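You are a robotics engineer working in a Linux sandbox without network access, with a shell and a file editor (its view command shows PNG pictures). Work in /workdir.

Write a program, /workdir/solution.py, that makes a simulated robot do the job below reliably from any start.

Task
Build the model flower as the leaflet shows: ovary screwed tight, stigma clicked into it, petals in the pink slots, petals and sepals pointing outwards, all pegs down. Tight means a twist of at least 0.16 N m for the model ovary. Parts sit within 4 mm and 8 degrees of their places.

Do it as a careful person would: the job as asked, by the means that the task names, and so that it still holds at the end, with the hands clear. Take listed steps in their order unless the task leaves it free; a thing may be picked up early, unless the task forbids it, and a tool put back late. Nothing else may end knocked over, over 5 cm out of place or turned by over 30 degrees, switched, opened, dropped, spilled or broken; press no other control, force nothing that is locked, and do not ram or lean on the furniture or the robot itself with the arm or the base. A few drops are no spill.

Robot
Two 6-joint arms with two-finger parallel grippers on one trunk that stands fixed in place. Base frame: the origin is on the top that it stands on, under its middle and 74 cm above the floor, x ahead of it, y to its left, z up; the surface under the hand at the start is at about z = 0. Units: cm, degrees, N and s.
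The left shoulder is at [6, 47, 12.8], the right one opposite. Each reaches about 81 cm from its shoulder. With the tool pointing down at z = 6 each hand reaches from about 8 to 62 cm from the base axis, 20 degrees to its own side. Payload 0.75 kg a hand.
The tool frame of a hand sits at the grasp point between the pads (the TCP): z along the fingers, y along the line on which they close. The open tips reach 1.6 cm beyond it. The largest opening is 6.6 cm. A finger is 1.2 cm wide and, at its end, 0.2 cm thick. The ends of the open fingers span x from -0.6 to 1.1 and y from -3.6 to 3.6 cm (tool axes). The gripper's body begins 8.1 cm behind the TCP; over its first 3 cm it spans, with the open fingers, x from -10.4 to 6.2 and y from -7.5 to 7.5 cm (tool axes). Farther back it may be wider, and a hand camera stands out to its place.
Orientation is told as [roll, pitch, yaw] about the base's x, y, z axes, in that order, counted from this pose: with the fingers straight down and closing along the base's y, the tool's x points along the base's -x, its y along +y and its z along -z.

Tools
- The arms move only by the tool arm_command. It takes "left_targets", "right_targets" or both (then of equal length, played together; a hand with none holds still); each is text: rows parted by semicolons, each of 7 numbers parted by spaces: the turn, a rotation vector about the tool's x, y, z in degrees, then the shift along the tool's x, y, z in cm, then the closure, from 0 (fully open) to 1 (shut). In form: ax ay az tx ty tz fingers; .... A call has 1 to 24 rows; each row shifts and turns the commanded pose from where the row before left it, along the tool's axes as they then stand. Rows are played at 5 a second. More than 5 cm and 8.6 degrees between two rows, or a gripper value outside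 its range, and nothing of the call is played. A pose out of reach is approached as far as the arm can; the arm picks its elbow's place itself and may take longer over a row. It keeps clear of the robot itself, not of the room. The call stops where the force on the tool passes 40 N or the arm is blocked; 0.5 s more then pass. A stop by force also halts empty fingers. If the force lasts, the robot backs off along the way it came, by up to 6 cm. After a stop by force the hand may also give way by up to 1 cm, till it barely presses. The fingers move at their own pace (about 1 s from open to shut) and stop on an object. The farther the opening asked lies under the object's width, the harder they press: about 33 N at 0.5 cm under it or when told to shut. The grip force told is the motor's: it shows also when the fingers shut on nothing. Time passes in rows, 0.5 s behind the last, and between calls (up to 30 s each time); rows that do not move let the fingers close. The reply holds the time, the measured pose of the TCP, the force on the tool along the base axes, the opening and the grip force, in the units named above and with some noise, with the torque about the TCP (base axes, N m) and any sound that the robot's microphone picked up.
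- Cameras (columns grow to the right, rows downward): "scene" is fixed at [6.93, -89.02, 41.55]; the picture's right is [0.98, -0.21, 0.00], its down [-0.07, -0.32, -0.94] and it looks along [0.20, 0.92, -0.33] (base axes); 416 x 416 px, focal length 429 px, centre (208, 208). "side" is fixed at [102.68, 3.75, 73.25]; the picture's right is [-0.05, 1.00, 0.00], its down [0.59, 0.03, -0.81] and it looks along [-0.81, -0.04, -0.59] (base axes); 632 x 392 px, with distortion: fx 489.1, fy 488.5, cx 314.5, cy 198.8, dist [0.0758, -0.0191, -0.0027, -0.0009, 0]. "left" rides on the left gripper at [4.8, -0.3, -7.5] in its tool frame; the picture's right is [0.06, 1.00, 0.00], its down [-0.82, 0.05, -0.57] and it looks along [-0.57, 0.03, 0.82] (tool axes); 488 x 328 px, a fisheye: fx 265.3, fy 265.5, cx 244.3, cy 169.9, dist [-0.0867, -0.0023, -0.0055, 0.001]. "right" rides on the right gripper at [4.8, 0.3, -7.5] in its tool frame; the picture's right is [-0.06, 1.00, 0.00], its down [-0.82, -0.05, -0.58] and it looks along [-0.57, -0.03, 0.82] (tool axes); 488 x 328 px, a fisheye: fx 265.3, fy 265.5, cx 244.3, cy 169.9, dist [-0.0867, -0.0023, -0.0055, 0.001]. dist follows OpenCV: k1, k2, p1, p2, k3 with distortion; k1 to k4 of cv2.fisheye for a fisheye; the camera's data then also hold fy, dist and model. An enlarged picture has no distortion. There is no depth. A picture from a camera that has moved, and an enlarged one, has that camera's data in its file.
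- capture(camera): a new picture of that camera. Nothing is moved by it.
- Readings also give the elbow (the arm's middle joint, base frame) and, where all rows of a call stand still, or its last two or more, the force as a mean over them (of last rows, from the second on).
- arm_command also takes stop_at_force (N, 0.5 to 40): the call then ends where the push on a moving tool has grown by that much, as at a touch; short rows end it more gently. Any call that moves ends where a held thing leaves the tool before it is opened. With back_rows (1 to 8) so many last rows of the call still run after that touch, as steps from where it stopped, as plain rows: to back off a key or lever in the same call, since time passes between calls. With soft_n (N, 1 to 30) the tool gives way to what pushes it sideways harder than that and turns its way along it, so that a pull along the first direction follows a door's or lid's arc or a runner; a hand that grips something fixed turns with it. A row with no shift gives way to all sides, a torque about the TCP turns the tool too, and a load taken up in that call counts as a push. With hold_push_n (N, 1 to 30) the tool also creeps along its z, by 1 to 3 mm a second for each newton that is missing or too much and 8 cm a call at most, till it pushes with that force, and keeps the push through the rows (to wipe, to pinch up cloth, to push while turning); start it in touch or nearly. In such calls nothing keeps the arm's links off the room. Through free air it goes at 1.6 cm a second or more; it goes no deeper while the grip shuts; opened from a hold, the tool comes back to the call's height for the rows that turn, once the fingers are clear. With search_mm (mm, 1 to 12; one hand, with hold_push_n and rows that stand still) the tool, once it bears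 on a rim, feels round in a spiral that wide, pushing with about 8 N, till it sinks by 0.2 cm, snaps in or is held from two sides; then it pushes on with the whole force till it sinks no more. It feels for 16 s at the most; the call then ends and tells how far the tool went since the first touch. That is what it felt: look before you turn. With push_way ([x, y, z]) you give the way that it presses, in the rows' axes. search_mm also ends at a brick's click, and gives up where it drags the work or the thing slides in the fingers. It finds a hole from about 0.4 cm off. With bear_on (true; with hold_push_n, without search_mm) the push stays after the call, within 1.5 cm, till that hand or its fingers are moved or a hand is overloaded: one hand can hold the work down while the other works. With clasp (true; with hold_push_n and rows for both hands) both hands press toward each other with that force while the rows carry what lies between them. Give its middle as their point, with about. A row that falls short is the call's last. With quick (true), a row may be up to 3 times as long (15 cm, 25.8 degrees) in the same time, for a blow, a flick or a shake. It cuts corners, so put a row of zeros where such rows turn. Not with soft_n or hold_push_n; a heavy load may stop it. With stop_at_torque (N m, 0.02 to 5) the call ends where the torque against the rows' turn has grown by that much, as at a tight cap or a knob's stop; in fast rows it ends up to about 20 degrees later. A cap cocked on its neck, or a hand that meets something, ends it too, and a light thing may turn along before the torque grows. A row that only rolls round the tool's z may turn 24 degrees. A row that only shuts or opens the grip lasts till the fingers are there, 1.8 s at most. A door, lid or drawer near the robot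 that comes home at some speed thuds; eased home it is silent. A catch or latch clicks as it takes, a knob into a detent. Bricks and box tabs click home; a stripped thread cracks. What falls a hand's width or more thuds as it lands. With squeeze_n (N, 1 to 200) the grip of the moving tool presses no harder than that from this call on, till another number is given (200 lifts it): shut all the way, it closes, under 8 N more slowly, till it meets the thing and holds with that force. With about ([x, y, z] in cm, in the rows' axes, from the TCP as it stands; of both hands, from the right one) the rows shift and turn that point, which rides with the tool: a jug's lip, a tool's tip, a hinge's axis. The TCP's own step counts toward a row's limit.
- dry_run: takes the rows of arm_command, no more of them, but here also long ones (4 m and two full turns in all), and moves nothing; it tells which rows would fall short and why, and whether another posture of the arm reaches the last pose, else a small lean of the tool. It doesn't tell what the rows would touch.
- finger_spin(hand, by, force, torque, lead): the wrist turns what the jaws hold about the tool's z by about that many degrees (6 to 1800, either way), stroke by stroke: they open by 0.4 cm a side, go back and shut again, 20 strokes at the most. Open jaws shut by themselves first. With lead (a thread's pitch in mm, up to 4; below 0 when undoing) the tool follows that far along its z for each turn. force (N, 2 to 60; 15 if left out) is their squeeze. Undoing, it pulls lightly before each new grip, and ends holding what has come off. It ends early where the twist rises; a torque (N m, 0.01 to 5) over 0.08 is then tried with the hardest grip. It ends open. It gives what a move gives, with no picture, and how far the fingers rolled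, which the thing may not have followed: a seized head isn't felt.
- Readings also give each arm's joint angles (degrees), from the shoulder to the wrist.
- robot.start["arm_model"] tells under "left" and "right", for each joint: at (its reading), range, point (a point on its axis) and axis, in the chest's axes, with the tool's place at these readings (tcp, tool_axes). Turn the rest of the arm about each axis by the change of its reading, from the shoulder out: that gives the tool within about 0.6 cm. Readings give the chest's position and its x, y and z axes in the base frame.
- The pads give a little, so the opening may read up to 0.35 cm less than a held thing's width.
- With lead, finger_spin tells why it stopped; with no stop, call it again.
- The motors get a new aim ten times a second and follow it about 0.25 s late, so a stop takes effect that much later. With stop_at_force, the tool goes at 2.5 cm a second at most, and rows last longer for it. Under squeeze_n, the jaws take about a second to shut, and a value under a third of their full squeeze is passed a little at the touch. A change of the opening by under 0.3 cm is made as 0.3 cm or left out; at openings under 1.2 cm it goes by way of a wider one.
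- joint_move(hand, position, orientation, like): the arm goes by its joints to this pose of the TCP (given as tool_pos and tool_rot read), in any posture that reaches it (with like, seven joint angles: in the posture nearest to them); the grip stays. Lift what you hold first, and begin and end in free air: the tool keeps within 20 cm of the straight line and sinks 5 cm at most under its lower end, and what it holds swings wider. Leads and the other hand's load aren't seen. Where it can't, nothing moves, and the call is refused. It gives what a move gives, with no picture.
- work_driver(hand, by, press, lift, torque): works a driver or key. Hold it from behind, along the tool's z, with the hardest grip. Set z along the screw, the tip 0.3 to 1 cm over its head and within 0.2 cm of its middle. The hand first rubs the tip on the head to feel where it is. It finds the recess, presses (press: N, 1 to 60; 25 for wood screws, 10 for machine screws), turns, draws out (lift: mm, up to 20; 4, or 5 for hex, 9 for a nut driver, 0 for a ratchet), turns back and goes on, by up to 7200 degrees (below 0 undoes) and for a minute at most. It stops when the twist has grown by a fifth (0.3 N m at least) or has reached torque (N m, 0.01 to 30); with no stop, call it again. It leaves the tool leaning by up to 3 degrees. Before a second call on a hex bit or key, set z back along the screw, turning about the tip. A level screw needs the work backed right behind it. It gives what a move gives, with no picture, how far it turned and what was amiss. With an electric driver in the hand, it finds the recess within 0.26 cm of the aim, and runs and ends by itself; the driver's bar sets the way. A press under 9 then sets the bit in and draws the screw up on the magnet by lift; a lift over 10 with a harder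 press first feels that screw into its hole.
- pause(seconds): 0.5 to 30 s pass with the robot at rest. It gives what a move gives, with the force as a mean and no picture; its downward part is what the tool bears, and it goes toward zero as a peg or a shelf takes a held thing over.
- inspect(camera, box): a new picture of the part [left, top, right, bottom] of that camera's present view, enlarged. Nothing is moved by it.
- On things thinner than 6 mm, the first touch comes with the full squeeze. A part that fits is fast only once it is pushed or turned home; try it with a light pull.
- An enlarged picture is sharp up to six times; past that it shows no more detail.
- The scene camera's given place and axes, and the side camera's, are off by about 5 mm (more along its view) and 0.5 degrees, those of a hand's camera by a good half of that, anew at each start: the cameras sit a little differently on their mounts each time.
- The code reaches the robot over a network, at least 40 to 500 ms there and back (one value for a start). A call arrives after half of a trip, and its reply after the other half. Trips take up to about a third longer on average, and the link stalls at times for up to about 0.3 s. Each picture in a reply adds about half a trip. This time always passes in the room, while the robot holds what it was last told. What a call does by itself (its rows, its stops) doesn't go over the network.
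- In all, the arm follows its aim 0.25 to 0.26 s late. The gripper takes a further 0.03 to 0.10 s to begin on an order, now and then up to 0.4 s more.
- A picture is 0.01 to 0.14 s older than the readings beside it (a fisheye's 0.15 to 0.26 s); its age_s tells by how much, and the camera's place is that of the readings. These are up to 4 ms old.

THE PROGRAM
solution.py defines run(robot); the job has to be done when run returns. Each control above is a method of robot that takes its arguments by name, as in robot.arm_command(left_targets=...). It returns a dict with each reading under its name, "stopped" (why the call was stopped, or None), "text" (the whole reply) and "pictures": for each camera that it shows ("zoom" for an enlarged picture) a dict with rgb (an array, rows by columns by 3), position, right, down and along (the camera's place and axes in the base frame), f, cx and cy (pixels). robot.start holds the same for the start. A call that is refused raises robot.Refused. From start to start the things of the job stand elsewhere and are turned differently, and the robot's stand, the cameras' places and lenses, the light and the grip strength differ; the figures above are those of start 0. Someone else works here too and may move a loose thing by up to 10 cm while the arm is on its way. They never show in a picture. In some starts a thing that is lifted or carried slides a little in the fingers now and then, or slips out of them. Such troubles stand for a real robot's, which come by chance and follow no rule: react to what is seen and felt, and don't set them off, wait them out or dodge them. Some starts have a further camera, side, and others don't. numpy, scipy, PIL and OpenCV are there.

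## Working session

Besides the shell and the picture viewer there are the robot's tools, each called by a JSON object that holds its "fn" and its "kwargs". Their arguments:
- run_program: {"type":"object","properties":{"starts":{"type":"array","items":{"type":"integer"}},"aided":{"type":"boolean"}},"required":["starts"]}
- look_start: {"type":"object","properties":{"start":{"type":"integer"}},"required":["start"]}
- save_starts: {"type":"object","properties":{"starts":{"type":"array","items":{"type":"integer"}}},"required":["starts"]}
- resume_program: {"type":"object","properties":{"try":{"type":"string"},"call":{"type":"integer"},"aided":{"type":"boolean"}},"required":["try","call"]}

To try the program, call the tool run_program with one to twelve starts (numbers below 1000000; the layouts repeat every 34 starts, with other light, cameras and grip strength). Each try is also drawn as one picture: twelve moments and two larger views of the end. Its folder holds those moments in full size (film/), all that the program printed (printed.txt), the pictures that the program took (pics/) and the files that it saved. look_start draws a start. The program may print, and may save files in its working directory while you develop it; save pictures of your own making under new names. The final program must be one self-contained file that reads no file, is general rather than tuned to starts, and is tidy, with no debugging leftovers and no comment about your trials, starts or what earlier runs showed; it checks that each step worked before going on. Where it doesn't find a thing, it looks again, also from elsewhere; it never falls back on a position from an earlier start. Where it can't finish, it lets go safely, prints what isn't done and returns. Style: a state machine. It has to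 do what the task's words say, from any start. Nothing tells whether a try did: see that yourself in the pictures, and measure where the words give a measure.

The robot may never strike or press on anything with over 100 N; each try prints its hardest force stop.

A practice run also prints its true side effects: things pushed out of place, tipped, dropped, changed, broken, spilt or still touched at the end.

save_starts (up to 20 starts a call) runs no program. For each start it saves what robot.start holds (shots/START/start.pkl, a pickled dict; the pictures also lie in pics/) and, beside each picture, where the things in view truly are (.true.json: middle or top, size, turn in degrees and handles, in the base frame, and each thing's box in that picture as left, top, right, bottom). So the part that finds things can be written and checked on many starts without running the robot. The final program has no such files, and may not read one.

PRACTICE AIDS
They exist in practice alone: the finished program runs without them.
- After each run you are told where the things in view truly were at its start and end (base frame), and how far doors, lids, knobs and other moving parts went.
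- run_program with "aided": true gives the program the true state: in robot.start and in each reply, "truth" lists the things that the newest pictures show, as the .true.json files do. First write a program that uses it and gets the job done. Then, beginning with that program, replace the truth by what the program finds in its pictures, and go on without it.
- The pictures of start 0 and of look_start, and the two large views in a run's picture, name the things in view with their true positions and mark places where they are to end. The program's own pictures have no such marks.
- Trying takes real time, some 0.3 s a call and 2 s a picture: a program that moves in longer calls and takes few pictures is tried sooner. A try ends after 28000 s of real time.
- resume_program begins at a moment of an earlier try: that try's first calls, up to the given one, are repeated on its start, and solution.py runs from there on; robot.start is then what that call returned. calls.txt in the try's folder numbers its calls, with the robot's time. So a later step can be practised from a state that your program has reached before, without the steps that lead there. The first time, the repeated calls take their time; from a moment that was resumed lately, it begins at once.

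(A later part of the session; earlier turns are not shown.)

```bash
cd /workdir; cat src/f_scene.py src/g_plan.py
```

```text
# ---------------------------------------------------------------- kinds of parts and ways to hold them

PAD = np.array([0.35, 0, 1.2])
SLACK, RELEASE = 0.55, 0.35  # room between each finger and a part on the way to it, and on letting go
GRAZE = 0.25  # the tips may come this much nearer to what lies under them than to other things


class Grasp:
    """The tool's pose in a part's axes, and the width of the part between the fingers."""

    def __init__(self, tool, width, cost=0.0):
        self.tool, self.width, self.cost = tool, width, cost
        self.wide = min(6.6, width + 3.2)

    def fits(self, cloud):
        """Whether the fingers can shut without meeting another piece of the part."""
        x, y, z = apply(inv(self.tool), cloud).T
        x0, x1, inner, outer = (np.interp(z, FINGER[:, 0], column) for column in FINGER.T[1:])
        beside = np.abs(y) - self.width / 2
        return not ((z < TIP[2] + 0.1) & (x > x0 - 0.1) & (x < x1 + 0.1)
                    & (beside > inner + 0.08) & (beside < outer + SLACK + 0.1)).any()


class Kind:
    """One kind of part.

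    holds: rows of azimuths, leans toward the camera's side, point of contact, width and cost of its grasps.
    rests: directions of the part that point up when it lies still, the handiest first.
    depth: how far it sinks into its seat. Round parts are the same at any turn about their axis.
    """

    def __init__(self, name, shape, tints, grain, seats, depth, holds, rests, steepest=60, is_round=False):
        self.name, self.shape, self.seats, self.depth, self.is_round = name, shape, seats, depth, is_round
        self.rests, self.steepest = unit(rests), steepest
        self.looks = Looks([shape], tints, [EZ, *rests], range(0, 360, 15), grain)
        self.cloud, self.coarse = shape.cloud(0.25), shape.cloud(0.9)
        self.foot = shape.vertices[:, 2].min() * EZ
        self.spins = [turn([0, 0, angle]) for angle in (range(0, 360, 15) if is_round else [0])]
        grasps = [Grasp(pose(rot_z(around) @ rot_y(-lean) @ FINGERS_DOWN, contact) @ shift(-PAD), width,
                        cost + min(1, (lean / 70) ** 2))
                  for arounds, leans, contact, width, cost in holds for around in arounds for lean in leans]
        self.grasps = [grasp for grasp in grasps if grasp.fits(self.cloud)]

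    def tidy(self, T):
        """Turns a round part about its axis so that its x axis points up, or ahead if it stands."""
        return frame(T[:3, 2], EZ if abs(T[2, 2]) < 0.9 else EX, T[:3, 3]) if self.is_round else T


LEANS = range(-50, 61, 10)
UNDER = range(120, 241, 20)
KINDS = {kind.name: kind for kind in [
    Kind("ovary", OVARY, ["lime"], 0.35, [np.eye(4)], 1.3,
         [([0], [0, 10, 20, 35, 45, 55, 70, 90, 110, 135, 180, -70, -90, -110], (0, 0, 1.3), 3.6, 0)],
         [EZ, EX, -EZ], steepest=22, is_round=True),
    Kind("sepal", SEPAL, ["leaf"], 0.35, SEPAL_SEATS, 1.35,
         [([0, 180], LEANS, (-0.1, 0, 1.05), 1.4, 0), ([90, 270], LEANS, (0, 0, 1.35), 1.6, 0.5),
          ([0, 180], [-90, -75, 75, 90, *UNDER], (-0.1, 0, 0.6), 1.4, 0), ([90, 270], UNDER, (0, 0, -0.85), 1.0, 0)],
         [(-0.336, 0, 0.942), (0.247, 0.969, 0), (0.247, -0.969, 0), EX, (-0.207, 0, -0.978),
          (0.169, 0.932, 0.32), (0.169, -0.932, 0.32)]),
    Kind("petal", PETAL, ["pink"], 0.55, PETAL_SEATS, 1.35,
         [([0, 180], LEANS, (-0.2, 0, 1.05), 1.4, 0), ([90, 270], LEANS, (0, 0, 1.85), 1.6, 2.5),
          ([0, 180], [-90, -75, 75, 90, *UNDER], (-0.2, 0, 0.6), 1.4, 0), ([90, 270], UNDER, (0, 0, -0.85), 1.0, 0)],
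         [(-0.509, 0, 0.861), (0.426, 0.905, 0), (0.426, -0.905, 0), (0.231, 0, -0.973),
          (-0.488, 0.318, 0.813), (-0.488, -0.318, 0.813), (-0.3, 0, 0.95)]),
    Kind("stigma", STIGMA, ["orange", "lime"], 0.3, [shift([0, 0, 4.3])], 1.15,
         [([0], [*LEANS, 75, 90, 105, -75, -90, -105], (0, 0, 4.35), 1.82, 0)], [(0.999, 0, -0.04)], is_round=True),
    Kind("stamen", STAMEN, ["yellow", "cream"], 0.3, STAMEN_SEATS, 1.35,
         [([0], [*LEANS, 75, 90, 105, -75, -90, -105], (0, 0, 6.65), 1.3, 0)], [(0.999, 0, -0.03)], is_round=True)]}
BOARD_LOOKS = Looks([BOARD], ["wood"], [EZ], range(-24, 25, 3), 0.8, level=True)


class Part:
    """A part and its pose: in the room while it is loose, in the disc's axes once it is fitted."""

    def __init__(self, kind, T):
        self.kind, self.pose, self.failures, self.moves = kind, T, 0, 0

    @property
    def centre(self):
        return apply(self.pose, self.kind.shape.centre)


# ---------------------------------------------------------------- the scene and the room for the hand

class HandCloud:
    """Points on the hand; pads is the room that each of them wants round it."""

    def __init__(self, near, far, body):
        parts = []
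        for side in (1, -1):
            finger = Shape([([[(x1, side * yi, z), (x0, side * yi, z), (x0, side * yo, z), (x1, side * yo, z)]
                              for z, x0, x1, yi, yo in FINGER], "dark")])
            fine, coarse = finger.cloud(near), finger.cloud(far)
            parts.append((np.vstack([fine[fine[:, 2] > -1], coarse[coarse[:, 2] <= -1]]), side, 0))
        for x0, x1, y, z0, z1 in HAND_BOXES:
            parts.append((Shape([(box_rings(x0, x1, -y, y, z0, z1), "dark")]).cloud(body), 0, 0.25 * body))
        self.points = np.vstack([points for points, _, _ in parts])
        self.sides = np.concatenate([np.full(len(points), side) for points, side, _ in parts])
        self.pads = np.concatenate([pad + 0.035 * (TIP[2] - points[:, 2]) for points, _, pad in parts])

    def at(self, opening):
        return self.points + np.outer(self.sides * opening / 2, EY)


FINE_HAND, COARSE_HAND = HandCloud(0.35, 0.8, 2.4), HandCloud(1.0, 2.0, 3.6)
LEAFLET_MIDDLE, LEAFLET_HALF = turn([0, 29, 0]) @ shift([1.0, 0, 15]), (1.0, 22.5, 15.5)


class Scene:
    """What is known of the things on the table."""

    def __init__(self, arms):
        self.arms, self.stand, self.leaflet = arms, None, None
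        self.boards, self.loose, self.fitted = [], [], []

    def free_seats(self, kind):
        taken = [part.pose[:3, 3] for part in self.fitted if part.kind is kind]
        return [seat for seat in kind.seats if all(np.linalg.norm(seat[:3, 3] - p) > 1 for p in taken)]

    def missing(self, kind):
        return len(kind.seats) - sum(part.kind is kind for part in self.loose + self.fitted)

    def flower(self, without=None):
        """The fitted parts as posed shapes in the disc's axes."""
        return [(part.kind.shape, part.pose) for part in self.fitted if part is not without]

    def things(self, without=None):
        """The posed shapes that may hide something."""
        return [(DISC, self.stand), (FOOT, self.stand), *((shape, self.stand @ T) for shape, T in self.flower(without)),
                *((BOARD, T) for T in self.boards),
                *((part.kind.shape, part.pose) for part in self.loose if part is not without)]

    def top(self):
        """The height of the flower as it is now."""
        return DISC_LEVEL + max([1.3, *(apply(T, shape.vertices)[:, 2].max() for shape, T in self.flower())])

    def solids(self, points):
        """Distance from the table, the boards, the leaflet, the stand and the robot's bases; below 0 inside."""
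        found = points[:, 2]
        boxes = [(T, (11.5, 13, BOARD_LEVEL)) for T in (T @ shift(-BOARD_LEVEL * EZ) for T in self.boards)]
        if self.leaflet is not None:
            boxes.append((self.leaflet @ LEAFLET_MIDDLE, LEAFLET_HALF))
        for T, half in boxes:
            beyond = np.abs(apply(inv(T), points)) - half
            found = np.minimum(found, np.linalg.norm(np.maximum(beyond, 0), axis=1) + np.minimum(beyond.max(1), 0))
        drums = [(np.zeros(2), 5.6, -9, 99)]
        for arm in self.arms:
            drums += [(arm.chain.shoulder[:2], 10.6, -9, 0.7), (arm.chain.shoulder[:2], 6.5, -9, 32)]
        if self.stand is not None:
            drums += [(self.stand[:2, 3], 7.1, DISC_LEVEL - 2, DISC_LEVEL), (self.stand[:2, 3], 7.5, -9, 2.2),
                      (self.stand[:2, 3], 1.2, -9, DISC_LEVEL)]
        for (x, y), radius, low, high in drums:
            aside = np.hypot(points[:, 0] - x, points[:, 1] - y) - radius
            above = np.abs(points[:, 2] - (low + high) / 2) - (high - low) / 2
            distance = np.hypot(np.maximum(aside, 0), np.maximum(above, 0)) + np.minimum(np.maximum(aside, above), 0)
            found = np.minimum(found, distance)
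        return found

    def settled(self, kind, T):
        """A measured pose, moved up or down onto what the part rests on."""
        for board in self.boards:
            x, y, z = apply(inv(board), T[:3, 3])
            if abs(x) < 10.8 and abs(y) < 12.3 and abs(z) < 0.7 and T[2, 2] > 0.97:
                return kind.tidy(shift(-z * EZ) @ T)
        return kind.tidy(shift(np.clip(-self.solids(apply(T, kind.cloud)).min(), 0, 0.7) * EZ) @ T)


class Room:
    """The free room in a scene, leaving one part out."""

    def __init__(self, scene, without=None):
        self.scene = scene
        clouds = [apply(part.pose, part.kind.cloud) for part in scene.loose if part is not without]
        clouds += [apply(scene.stand @ part.pose, part.kind.cloud) for part in scene.fitted if part is not without]
        self.tree = cKDTree(np.vstack([[(0, 0, -9)], *clouds]), balanced_tree=False)

    def parts(self, points, limit=2.5):
        return np.minimum(self.tree.query(points, distance_upper_bound=limit)[0], limit)

    def around(self, points, limit=2.5):
        return np.minimum(self.parts(points, limit), self.scene.solids(points))

    def for_hand(self, *stages):
        """The least room round the hand at some stages, each a pose of the tool and an opening."""
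        points = np.vstack([apply(tool, FINE_HAND.at(opening)) for tool, opening in stages])
        room = np.minimum(self.parts(points), self.scene.solids(points + GRAZE * EZ))
        return (room.reshape(len(stages), -1) - FINE_HAND.pads).min()

    def along(self, arm, path, load):
        """How much more room there is along a path of joint angles than is wanted; less is wanted at its ends."""
        steps = np.vstack([np.linspace(a, b, int(np.abs(b - a)[:3].max() / 2 + np.abs(b - a).max() / 12) + 2)
                           for a, b in zip(path, path[1:])])
        body = np.vstack([COARSE_HAND.at(arm.opening), load])
        points = np.array([apply(arm.chain.forward(q), body) for q in steps])
        from_ends = np.minimum(*(np.linalg.norm(points - points[k], axis=2) for k in (0, -1)))
        room = self.around(points.reshape(-1, 3), 3.5).reshape(from_ends.shape)
        other = next(other for other in self.scene.arms if other is not arm)
        _, wrist, tool = other.chain.links(other.joints)
        for point, radius in ((wrist, 5), (apply(tool, [-2, 0, -10]), 9), (tool[:3, 3], 4)):
            room = np.minimum(room, np.linalg.norm(points - point, axis=2) - radius)
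        wanted = np.minimum(3.0, 0.8 * np.minimum(room[0], room[-1]) + 0.2 * from_ends)
        return (room - wanted).min()

    def route(self, arm, goal, load=np.zeros((0, 3))):
        """Joint angles that lead to the goal, over the things in the way."""
        options = []
        for level in (0, 12, 17, 22, 26, 30, 35):
            ends = [raised(arm, q, load, level) for q in (arm.joints, goal)]
            path = [q for q in ends if q is not None] + [goal]
            options.append((self.along(arm, [arm.joints, *path], load), path))
            if options[-1][0] >= 0:
                break
        return max(options, key=lambda option: option[0])[1]


def raised(arm, q, load, level):
    """Joint angles that lift the hand and its load to this level, or None if they are above it."""
    T = arm.chain.forward(q)
    rise = level - apply(T, np.vstack([COARSE_HAND.points, load]))[:, 2].min()
    return within_reach(arm, shift(rise * EZ) @ T) if rise > 1 else None


def within_reach(arm, T):
    """Joint angles for this pose, with the hand leaning out as far as it takes to get there."""
    outward = unit((T[:3, 3] - arm.chain.shoulder) * [1, 1, 0])
    for lean in (0, 6, 12, 20, 30, 45):
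        q = arm.solve(pose(rot(lean * np.cross(outward, EZ)) @ T[:3, :3], T[:3, 3]))
        if q is not None:
            return q
    return None


# ---------------------------------------------------------------- planning

NEVER, RELAY = 1e3, 4.0
STANDOFF = shift([0, 0, -5.0])
HAND_CORNERS = np.array([box_rings(x0, x1, -y, y, z0, z1) for x0, x1, y, z0, z1 in HAND_BOXES]).reshape(-1, 3)


class Move:
    """A pose of a hand's tool, the grasp that goes with it, and what it costs."""

    def __init__(self, cost=NEVER, arm=None, grasp=None, tool=None):
        self.cost, self.arm, self.grasp, self.tool = cost, arm, grasp, tool

    def plus(self, cost):
        return Move(self.cost + cost, self.arm, self.grasp, self.tool)


def by_cost(option):
    return option.cost


def strain(arm, T):
    """Cost of holding the tool at a pose, by its slant and by the arm's posture."""
    if T[2, 2] > -0.42 or abs(T[2, 1]) > 0.8 or (HAND_CORNERS @ T[2, :3]).min() + T[2, 3] < 0.9:
        return NEVER
    q = arm.solve(T)
    if q is None:
        return NEVER
    return ((angle_between(T[:3, 2], -EZ) / 55) ** 2 + (max(0, 44 - q[2]) / 16) ** 2 + (max(0, 32 - q[4]) / 14) ** 2
            + (max(0, q[2] - 148) / 10) ** 2 + (max(0, abs(q[3]) - 50) / 50) ** 2
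            + (max(0, abs(q[5]) - 150) / 30) ** 2)


def tightness(room):
    """Cost of working with this much room."""
    return NEVER if room < 0.1 else 3 * (max(0, 0.7 - room) / 0.6) ** 2


def moves_at(kind, T, holds):
    """The moves that take these holds on a part at this pose, the easiest first and obstacles aside."""
    spins = kind.spins if abs(T[2, 2]) > 0.9 else kind.spins[::12]
    moves = [Move(hold.cost, hold.arm, hold.grasp, T @ spin @ hold.grasp.tool) for hold in holds for spin in spins]
    moves = [move.plus(strain(move.arm, move.tool)) for move in moves]
    return sorted((move for move in moves if move.cost < NEVER), key=by_cost)


def cheapest(moves, hindrance):
    """The best of some sorted moves; their hindrance is slow to reckon and is left out where it can't matter."""
    best = Move()
    for move in moves[:30]:
        if move.cost >= best.cost - 0.1:
            break
        best = min(best, move.plus(hindrance(move)), key=by_cost)
    return best


def plan_reach(room, moves):
    """The best of some moves that take a part from the table or lay it there."""
    def hindrance(move):
        tool, grasp = move.tool, move.grasp
        if move.arm.solve(tool @ STANDOFF) is None or move.arm.solve(shift(3 * EZ) @ tool) is None:
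            return NEVER
        return tightness(room.for_hand((tool, grasp.width + 2 * SLACK), (shift(1.5 * EZ) @ tool, grasp.width),
                                       (tool @ STANDOFF, grasp.wide)))

    return cheapest(moves, hindrance)


def plan_seat(room, kind, seat, arm, grasp):
    """The best move that puts a part into a seat with this hand and grasp."""
    place, camera = room.scene.stand @ seat, grasp.tool @ arm.mount
    sight = apply(inv(camera), kind.foot)
    if angle_between(grasp.tool[:3, 2], -EZ) > kind.steepest + 2 or abs(sight[1]) > 0.62 * sight[2]:
        return Move()
    end_on = max(0, 16 - angle_between(camera[:3, 3] - kind.foot, EZ)) / 6

    def hindrance(move):
        hover = shift((kind.depth + 1.2) * EZ) @ move.tool
        if arm.solve(hover) is None or within_reach(arm, shift(7 * EZ) @ move.tool) is None:
            return NEVER
        ray = np.linspace(place[:3, 3], apply(hover, arm.mount[:3, 3]), 24)[2:]
        hidden = room.parts(ray).min() < 0.45
        return 1.5 * hidden + tightness(room.for_hand((move.tool, grasp.width + RELEASE), (move.tool, grasp.width),
                                                      (shift(1.5 * EZ) @ move.tool, grasp.width)))

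    return cheapest(moves_at(kind, place, [Move(end_on ** 2, arm, grasp)]), hindrance)


def lying(kind, R, place=(0, 0, 0)):
    """The pose of a part that lies on the table at this place, turned in this way."""
    cloud = kind.cloud @ R.T
    return kind.tidy(pose(R, place - cloud.mean(0) * [1, 1, 0] - cloud[:, 2].min() * EZ))


def on_bare_table(kind, T, grasp):
    """Cost of a grasp on a part that lies at this pose with nothing near it."""
    costs = [NEVER]
    for tool in (T @ spin @ grasp.tool for spin in kind.spins[::12]):
        if tool[2, 2] < -0.55 and abs(tool[2, 1]) < 0.5:
            heights = apply(tool, FINE_HAND.at(grasp.width + 2 * SLACK))[:, 2] + GRAZE
            costs.append((angle_between(tool[:3, 2], -EZ) / 55) ** 2 + tightness((heights - FINE_HAND.pads).min()))
    return min(costs)


def free_places(room, radius):
    """Free places on the table, well apart from each other; roomy ones and those between the arms come first."""
    places = grid(np.arange(8, 47, 2.0), np.arange(-32, 33, 2.0), [0.0]).reshape(-1, 3)
    ring = np.array([r * heading(angle) + 3 * EZ for r in (radius / 2, radius) for angle in range(0, 360, 30)])
    places = places[room.around((places[:, None] + ring).reshape(-1, 3), 3).reshape(len(places), -1).min(1) > 2.4]
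    chosen = []
    for place in places[np.argsort(0.3 * np.abs(places[:, 1]) - room.around(places + 11 * EZ, 9))]:
        if all(np.linalg.norm(place - other) > 6.5 for other in chosen):
            chosen.append(place)
    return chosen[:10]


class Plan:
    """Which part to take by which move, and where to: into a seat, or to a spot on the table."""

    def __init__(self, cost=NEVER, part=None, pick=None, seat=None, spot=None):
        self.cost, self.part, self.pick, self.seat, self.spot = cost, part, pick, seat, spot


class Planner:
    """Chooses the next thing to do with the loose parts of one kind."""

    def __init__(self, scene, kind):
        self.scene, self.kind, self.room = scene, kind, Room(scene)
        self.seats, self.known = scene.free_seats(kind), {}
        self.holds = [Move(grasp.cost, arm, grasp) for arm in scene.arms for grasp in kind.grasps]

    def seat_costs(self, hold):
        key = hold.arm, hold.grasp
            self.known[key] = [plan_seat(self.room, self.kind, seat, *key).cost for seat in self.seats]

    def picks(self, part):
        """The ways to take a part, the best first."""
        room = Room(self.scene, part)
        lifts = np.vstack([apply(shift(rise * EZ) @ part.pose, self.kind.coarse) for rise in (1, 2, 3.5)])
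        burden = part.failures + 3 * (room.parts(lifts).min() < 0.25)
        found = [plan_reach(room, moves_at(self.kind, part.pose, [hold])).plus(burden) for hold in self.holds]
        return sorted((move for move in found if move.cost < NEVER), key=by_cost)

    def choose(self):
        """Pairs the parts with the seats and starts with a hard seat, as the room round the seats shrinks."""
        picks = {part: self.picks(part) for part in self.scene.loose if part.kind is self.kind}
        plans = [[min((Plan(pick.cost + self.seat_costs(pick)[k], part, pick, seat) for pick in options),
                      key=by_cost, default=Plan()) for k, seat in enumerate(self.seats)]
                 for part, options in picks.items()]
        pairs = [plans[i][k] for i, k in zip(*linear_sum_assignment([[min(p.cost, 9) for p in row] for row in plans]))]
        easy = [plan for plan in pairs if plan.cost < 7]
        if easy:
            return max(easy, key=lambda plan: plan.cost - 1.3 * plan.pick.cost)
        prospects = self.prospects()
        best = min(pairs + [self.relay(part, options[:16], prospects) for part, options in picks.items()], key=by_cost)
        return best if best.cost < NEVER else None

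    def prospects(self):
        """For each rest of a part, the holds that can take it from there, at the cost of all that then remains."""
        kind, holds = self.kind, self.holds
        rests = [lying(kind, R) for R in Looks.turns(kind.rests[:5], [0])]
        ease = np.array([[on_bare_table(kind, T, hold.grasp) for hold in holds] for T in rests])
        remaining = seating = np.array([min(self.seat_costs(hold)) for hold in holds])
        for _ in range(3):
            from_rest = (ease + remaining + [hold.cost for hold in holds]).min(1, keepdims=True)
            remaining = np.minimum(seating, RELAY + (ease + from_rest).min(0))
        return [sorted((hold.plus(later) for hold, now, later in zip(holds, row, remaining) if now + later < NEVER),
                       key=by_cost)[:14] for row in ease]

    def relay(self, part, picks, prospects):
        """The best way to lay a part down so that it is nearer to being fitted."""
        kind, room = self.kind, Room(self.scene, part)
        places, options = free_places(room, kind.shape.radius), []
        for up, onward in zip(kind.rests, prospects):
            holds = [pick for pick in picks if on_bare_table(kind, lying(kind, Looks.turns([up], [0])[0]), pick.grasp) < NEVER]
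            for R in Looks.turns([up], [0] if kind.is_round and abs(up[2]) > 0.9 else range(0, 360, 30)):
                for spot in (lying(kind, R, place) for place in places):
                    lay = moves_at(kind, spot, holds[:6])
                    take = moves_at(kind, spot, onward) if lay else []
                    if take:
                        options.append((lay[0].cost + take[0].cost, spot, lay, take))
        best = Plan()
        for least, spot, lay, take in sorted(options, key=lambda option: option[0])[:60]:
            if RELAY + least >= best.cost - 0.3:
                break
            move = plan_reach(room, lay)
            if move.cost < NEVER:
                pick = next(pick for pick in picks if (pick.arm, pick.grasp) == (move.arm, move.grasp))
                best = min(best, Plan(RELAY + move.cost + plan_reach(room, take).cost, part, pick, spot=spot), key=by_cost)
        return best

    def anywhere(self, hold):
        """The easiest move that lays down a part that is held in this way."""
        kind, moves = self.kind, []
        for place in free_places(self.room, kind.shape.radius):
            for R in Looks.turns(kind.rests[:5], range(0, 360, 45)):
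                moves += moves_at(kind, lying(kind, R, place), [hold])[:2]
        return plan_reach(self.room, sorted(moves, key=by_cost))
```

```bash
cd /workdir; cat src/a_geom.py src/b_shapes.py src/c_parts.py
```

```text
import collections
import itertools
import math

import cv2
import numpy as np
from scipy.optimize import least_squares, linear_sum_assignment
from scipy.spatial import cKDTree
from scipy.spatial.transform import Rotation

HANDS = ("left", "right")
EX, EY, EZ = np.eye(3)
FINGERS_DOWN = np.diag([-1.0, 1.0, -1.0])


# ---------------------------------------------------------------- geometry

def unit(v):
    v = np.asarray(v, float)
    return v / (np.linalg.norm(v, axis=-1, keepdims=True) + 1e-12)


def rot(vec):
    """Rotation matrix of a rotation vector in degrees."""
    return cv2.Rodrigues(np.radians(np.asarray(vec, float)))[0]


def rotvec(R):
    return Rotation.from_matrix(R).as_rotvec(degrees=True)


def pose(R=np.eye(3), p=(0, 0, 0)):
    T = np.eye(4)
    T[:3, :3], T[:3, 3] = R, p
    return T


def shift(p):
    return pose(p=p)


def turn(vec):
    return pose(rot(vec))


def inv(T):
    return pose(T[:3, :3].T, -T[:3, :3].T @ T[:3, 3])


def apply(T, pts):
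    return np.asarray(pts, float) @ T[:3, :3].T + T[:3, 3]


def twist(v):
    """Pose of six numbers: a shift in cm, then a rotation vector in degrees."""
    return pose(rot(v[3:6]), v[:3])


def untwist(T):
    return np.concatenate([T[:3, 3], rotvec(T[:3, :3])])


def gap(A, B):
    """Distance and angle between two poses."""
    cos = (np.trace(A[:3, :3].T @ B[:3, :3]) - 1) / 2
    return np.linalg.norm(A[:3, 3] - B[:3, 3]), math.degrees(math.acos(min(1, max(-1, cos))))


def grid(*axes):
    return np.stack(np.meshgrid(*axes, indexing="ij"), -1)


def spread(count):
    """Directions spread evenly over the sphere."""
    z = 1 - (2 * np.arange(count) + 1) / count
    angle = np.arange(count) * math.pi * (3 - math.sqrt(5))
    return np.column_stack([np.sqrt(1 - z * z) * np.cos(angle), np.sqrt(1 - z * z) * np.sin(angle), z])


def blend(A, B, t):
    return pose(A[:3, :3] @ rot(t * rotvec(A[:3, :3].T @ B[:3, :3])), (1 - t) * A[:3, 3] + t * B[:3, 3])


def angle_between(a, b):
    return math.degrees(math.acos(min(1, max(-1, float(unit(a) @ unit(b))))))


def frame(z, x, p=(0, 0, 0)):
    """Pose with this z axis and with its x axis as near to x as can be."""
    z = unit(z)
    x = unit(np.asarray(x, float) - z * (z @ x))
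    return pose(np.column_stack([x, np.cross(z, x), z]), p)


def heading(deg):
    return np.array([math.cos(math.radians(deg)), math.sin(math.radians(deg)), 0.0])


def azimuth(v):
    return math.degrees(math.atan2(v[1], v[0]))


def wrap(deg, period=360):
    return (deg + period / 2) % period - period / 2


def rot_y(deg):
    c, s = math.cos(math.radians(deg)), math.sin(math.radians(deg))
    return np.array([[c, 0, s], [0, 1, 0], [-s, 0, c]])


def rot_z(deg):
    c, s = math.cos(math.radians(deg)), math.sin(math.radians(deg))
    return np.array([[c, -s, 0], [s, c, 0], [0, 0, 1]])


# ---------------------------------------------------------------- kinematics

class Chain:
    """Closed-form kinematics of one arm; joints: waist, shoulder, elbow, roll, pitch, spin."""

    def __init__(self, hand, start):
        model = start["arm_model"][hand]
        points = np.array(model["point"]) + start["chest position"]
        self.sign = 1 if hand == "right" else -1
        self.shoulder = points[1]
        self.upper = np.linalg.norm(points[3] - points[1])
        self.fore = np.linalg.norm(points[5] - points[3])
        self.tool = np.linalg.norm(np.array(model["tcp"]) - model["point"][5])
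        rise = (points[3] - points[1]) @ rot_z(self.sign * model["at"][0])
        self.kink = math.degrees(math.atan2(rise[0], rise[2])) - model["at"][1]
        self.limits = np.delete(np.array(model["range"]), 2, axis=0)

    def links(self, q):
        """Elbow, wrist and the tool's pose."""
        waist = rot_z(self.sign * q[0])
        elbow = self.shoulder + self.upper * (waist @ rot_y(q[1] + self.kink))[:, 2]
        fore = waist @ rot_y(q[1] + q[2])
        wrist = elbow + self.fore * fore[:, 2]
        R = fore @ rot_z(self.sign * q[3]) @ rot_y(q[4]) @ rot_z(self.sign * q[5])
        return elbow, wrist, pose(R, wrist + self.tool * R[:, 2])

    def forward(self, q):
        return self.links(q)[2]

    def inverse(self, T):
        """Joint angles with the elbow up, or None where the arm is too short."""
        d = T[:3, 3] - self.tool * T[:3, 2] - self.shoulder
        length = np.linalg.norm(d)
        cos = (length ** 2 - self.upper ** 2 - self.fore ** 2) / (2 * self.upper * self.fore)
        if abs(cos) >= 1:
            return None
        bend = math.acos(cos)
        lean = math.acos(d[2] / length) - math.atan2(self.fore * math.sin(bend), self.upper + self.fore * cos)
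        waist, shoulder, elbow = azimuth(d), math.degrees(lean) - self.kink, math.degrees(bend) + self.kink
        W = (rot_z(waist) @ rot_y(shoulder + elbow)).T @ T[:3, :3]
        pitch = math.degrees(math.acos(min(1, max(-1, W[2, 2]))))
        roll = math.degrees(math.atan2(W[1, 2], W[0, 2]))
        spin = math.degrees(math.atan2(W[2, 1], -W[2, 0]))
        return np.array([self.sign * waist, shoulder, elbow, self.sign * roll, pitch, self.sign * spin])


# ---------------------------------------------------------------- shapes

class Shape:
    """Triangle mesh made of lofts; a loft is a stack of rings with one tint."""

    def __init__(self, lofts):
        vertices, faces, self.tints, owner = [], [], [], []
        for index, (rings, tint) in enumerate(lofts):
            rings = np.asarray(rings, float)
            count, n = rings.shape[:2]
            base, new = len(vertices), []
            for i, j in itertools.product(range(count - 1), range(n)):
                a, b = base + i * n + j, base + i * n + (j + 1) % n
                new += [(a, b, b + n), (a, b + n, a + n)]
            last = base + (count - 1) * n
            for j in range(n):
                new += [(base + count * n, base + (j + 1) % n, base + j),
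                        (base + count * n + 1, last + j, last + (j + 1) % n)]
            vertices += [*rings.reshape(-1, 3), rings[0].mean(0), rings[-1].mean(0)]
            if np.linalg.det(np.array(vertices)[new]).sum() < 0:
                new = [face[::-1] for face in new]
            faces += new
            owner += [index] * len(new)
            self.tints.append(tint)
        self.vertices, self.faces = np.array(vertices), np.array(faces)
        sides = {}
        for index, face in enumerate(faces):
            for k in range(3):
                sides.setdefault(tuple(sorted((face[k], face[k - 1]))), []).append((index, face[k - 2]))
        self.edges = np.array(list(sides))
        self.edge_faces, self.edge_apex = np.array(list(sides.values())).transpose(2, 0, 1)
        self.face_loft = np.array(owner)
        self.edge_loft = self.face_loft[self.edge_faces[:, 0]]
        a, b, c = self.vertices[self.faces].transpose(1, 0, 2)
        self.normals = unit(np.cross(b - a, c - a))
        self.offsets = (self.normals * a).sum(1)
        self.crease = (self.normals[self.edge_faces[:, 0]] * self.normals[self.edge_faces[:, 1]]).sum(1) < 0.5
        self.areas = np.linalg.norm(np.cross(b - a, c - a), axis=1) / 2
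        self.centre = (self.vertices.min(0) + self.vertices.max(0)) / 2
        self.radius = np.linalg.norm(self.vertices - self.centre, axis=1).max()

    def facing(self, eye):
        return self.normals @ eye > self.offsets

    def surface(self, count, tint=None):
        """Points spread over the surface, or over its part of one tint, and the face of each."""
        steps = np.arange(count) + 0.5
        ends = np.cumsum(self.areas * (tint is None or np.array(self.tints)[self.face_loft] == tint))
        face = np.searchsorted(ends, steps * ends[-1] / count)
        s, t = np.sqrt(steps * 0.7548777 % 1)[:, None], (steps * 0.5698403 % 1)[:, None]
        a, b, c = self.vertices[self.faces[face]].transpose(1, 0, 2)
        return (1 - s) * a + s * (1 - t) * b + s * t * c, face

    def cloud(self, spacing):
        """Points on the surface and along the sharp edges, about this far apart."""
        pts = [self.surface(int(3 * self.areas.sum() / spacing ** 2))[0]]
        for a, b in self.vertices[self.edges[self.crease]]:
            pts.insert(0, np.linspace(a, b, int(2 * np.linalg.norm(b - a) / spacing) + 2))
        pts = np.vstack(pts)
        return pts[np.unique(np.round(pts / spacing), axis=0, return_index=True)[1]]


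def square_rings(levels):
    """Rings of (z, half length, half width)."""
    return [[(x, y, z), (-x, y, z), (-x, -y, z), (x, -y, z)] for z, x, y in levels]


def box_rings(x0, x1, y0, y1, z0, z1):
    return [[(x1, y1, z), (x0, y1, z), (x0, y0, z), (x1, y0, z)] for z in (z0, z1)]


def round_rings(levels, sides=20):
    """Rings of (z, radius)."""
    return [[r * heading(360 * k / sides) + z * EZ for k in range(sides)] for z, r in levels]


def blade_rings(stations, thickness):
    """Cross sections of a cupped blade from stations of (x, z, half width, rise of the rim)."""
    stations = np.asarray(stations, float)
    along = unit(np.gradient(stations[:, :2], axis=0))
    across = np.array([-1, -0.55, 0, 0.55, 1])
    rings = []
    for (x, z, width, rise), (dx, dz) in zip(stations, along):
        normal = np.array([-dz, 0, dx])
        middle = np.array([x, 0, z]) + np.outer(across * width, EY) + np.outer(rise * across ** 2, normal)
        rings.append([*(middle + normal * thickness / 2), *(middle - normal * thickness / 2)[::-1]])
    return rings


# ---------------------------------------------------------------- the things of the job

BLOCK = square_rings([(0, 0.8, 0.7), (1.8, 0.8, 0.7), (2.0, 0.6, 0.5)])
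PEG = square_rings([(-1.35, 0.38, 0.23), (-1.18, 0.5, 0.35), (0.1, 0.5, 0.35)])
SEPAL_BLADE = blade_rings([
    (0.6, 0.35, 0.63, 0.06), (1.2, 0.36, 1.06, 0.19), (1.9, 0.39, 1.38, 0.32), (2.6, 0.44, 1.54, 0.40),
    (3.3, 0.49, 1.51, 0.38), (4.0, 0.55, 1.30, 0.28), (4.7, 0.62, 0.93, 0.14), (5.3, 0.68, 0.53, 0.04),
    (5.86, 0.74, 0.13, 0)], 0.3)
PETAL_BLADE = blade_rings([
    (0.6, 1.05, 0.61, 0), (1.5, 1.23, 1.42, 0.07), (2.5, 1.53, 2.09, 0.19), (3.5, 1.91, 2.64, 0.32),
    (4.5, 2.35, 3.02, 0.41), (5.4, 2.75, 3.14, 0.43), (6.3, 3.12, 2.90, 0.36), (7.0, 3.35, 2.32, 0.23),
    (7.6, 3.5, 1.39, 0.09), (8.0, 3.56, 0.72, 0.01), (8.48, 3.59, 0.04, 0)], 0.3)
SEPAL = Shape([(BLOCK, "leaf"), (PEG, "leaf"), (SEPAL_BLADE, "leaf")])
PETAL = Shape([(BLOCK, "pink"), (PEG, "pink"), (PETAL_BLADE, "pink")])
OVARY = Shape([(round_rings([(0, 1.8), (2.1, 1.8), (2.89, 1.31), (2.9, 0.86), (4.3, 0.86)]), "lime")])
STIGMA = Shape([
    (round_rings([(-1.15, 0.17), (-1.03, 0.255), (0, 0.255), (0, 0.75), (0.05, 0.75), (0.88, 0.43), (3.5, 0.43)], 14),
     "lime"),
    (round_rings([(3.48, 0.54), (3.76, 0.91), (4.69, 0.91), (4.97, 0.66)], 14), "orange")])
STAMEN = Shape([
    (round_rings([(-1.35, 0.15), (-1.2, 0.25), (0, 0.25), (0, 0.51), (0.39, 0.51), (0.96, 0.3), (5.42, 0.3)], 14),
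     "cream"),
    (round_rings([(5.4, 0.43), (5.61, 0.65), (7.13, 0.65), (7.38, 0.42)], 14), "yellow")])

DISC_LEVEL = 11.2
BOARD_LEVEL = 1.8
SPOKES = [turn([0, 0, 72 * k]) for k in range(5)]
STAMEN_SEATS = [spoke @ shift([3.35, 0, 0]) for spoke in SPOKES]
SEPAL_SEATS = [spoke @ shift([5.78, 0, 0]) for spoke in SPOKES]
PETAL_SEATS = [spoke @ turn([0, 0, 36]) @ shift([5.075, 0, 0]) for spoke in SPOKES]
MARKS = Shape([(apply(seat, round_rings([(0, 0.7), (0.004, 0.7)], 14)), "yellow") for seat in STAMEN_SEATS]
              + [(apply(seat, square_rings([(0, 0.97, 0.817), (0.004, 0.97, 0.817)])), "pink")
                 for seat in PETAL_SEATS])
DISC = Shape([(round_rings([(-2, 7.1), (0, 7.1)], 48), "green")])
FOOT = Shape([(round_rings([(-DISC_LEVEL, 7.5), (-9, 7.5), (-9, 1.2), (-2, 1.2)], 24), "green")])
STUD = Shape([(round_rings([(0, 0.4), (0.75, 0.4), (1.3, 0.3)], 10), "steel")])
BOARD = Shape([(square_rings([(-BOARD_LEVEL, 11.5, 13), (0, 11.5, 13)]), "wood")])

# Cross sections of a finger in the tool's axes: z, least x, most x, inner y and outer y, from half the opening.
FINGER = np.array([(-8.1, -2.5, 2.9, 0.8, 2.6), (-7.0, -2.5, 2.9, 0.8, 2.6), (-5.6, -2.66, 2.9, 0.79, 2.6),
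                   (-4.2, -2.36, 1.97, 0.61, 2.64), (-1.5, -1.33, 1.42, 0.31, 1.51), (1.6, -0.15, 0.85, 0, 0.13)])
FINGERS = {side: Shape([([[(x1, side * yi, z), (x0, side * yi, z), (x0, side * yo, z), (x1, side * yo, z)]
                          for z, x0, x1, yi, yo in FINGER[1:]], "dark")]) for side in (1, -1)}
TIP = np.array([0.35, 0, 1.6])
# Boxes round the rail, the camera, the housing and the wrist: least x, most x, half y, least z, most z.
HAND_BOXES = np.array([(-2.8, 2.9, 7.5, -11.2, -8.1), (2.5, 6.4, 1.5, -11, -7.0), (-11.5, -2.5, 3.7, -15.5, -8.1),
                       (-3.8, 3.8, 4.0, -25, -11)])


def fingers_at(tool, opening):
    return [(shape, tool @ shift([0, side * opening / 2, 0])) for side, shape in FINGERS.items()]
```

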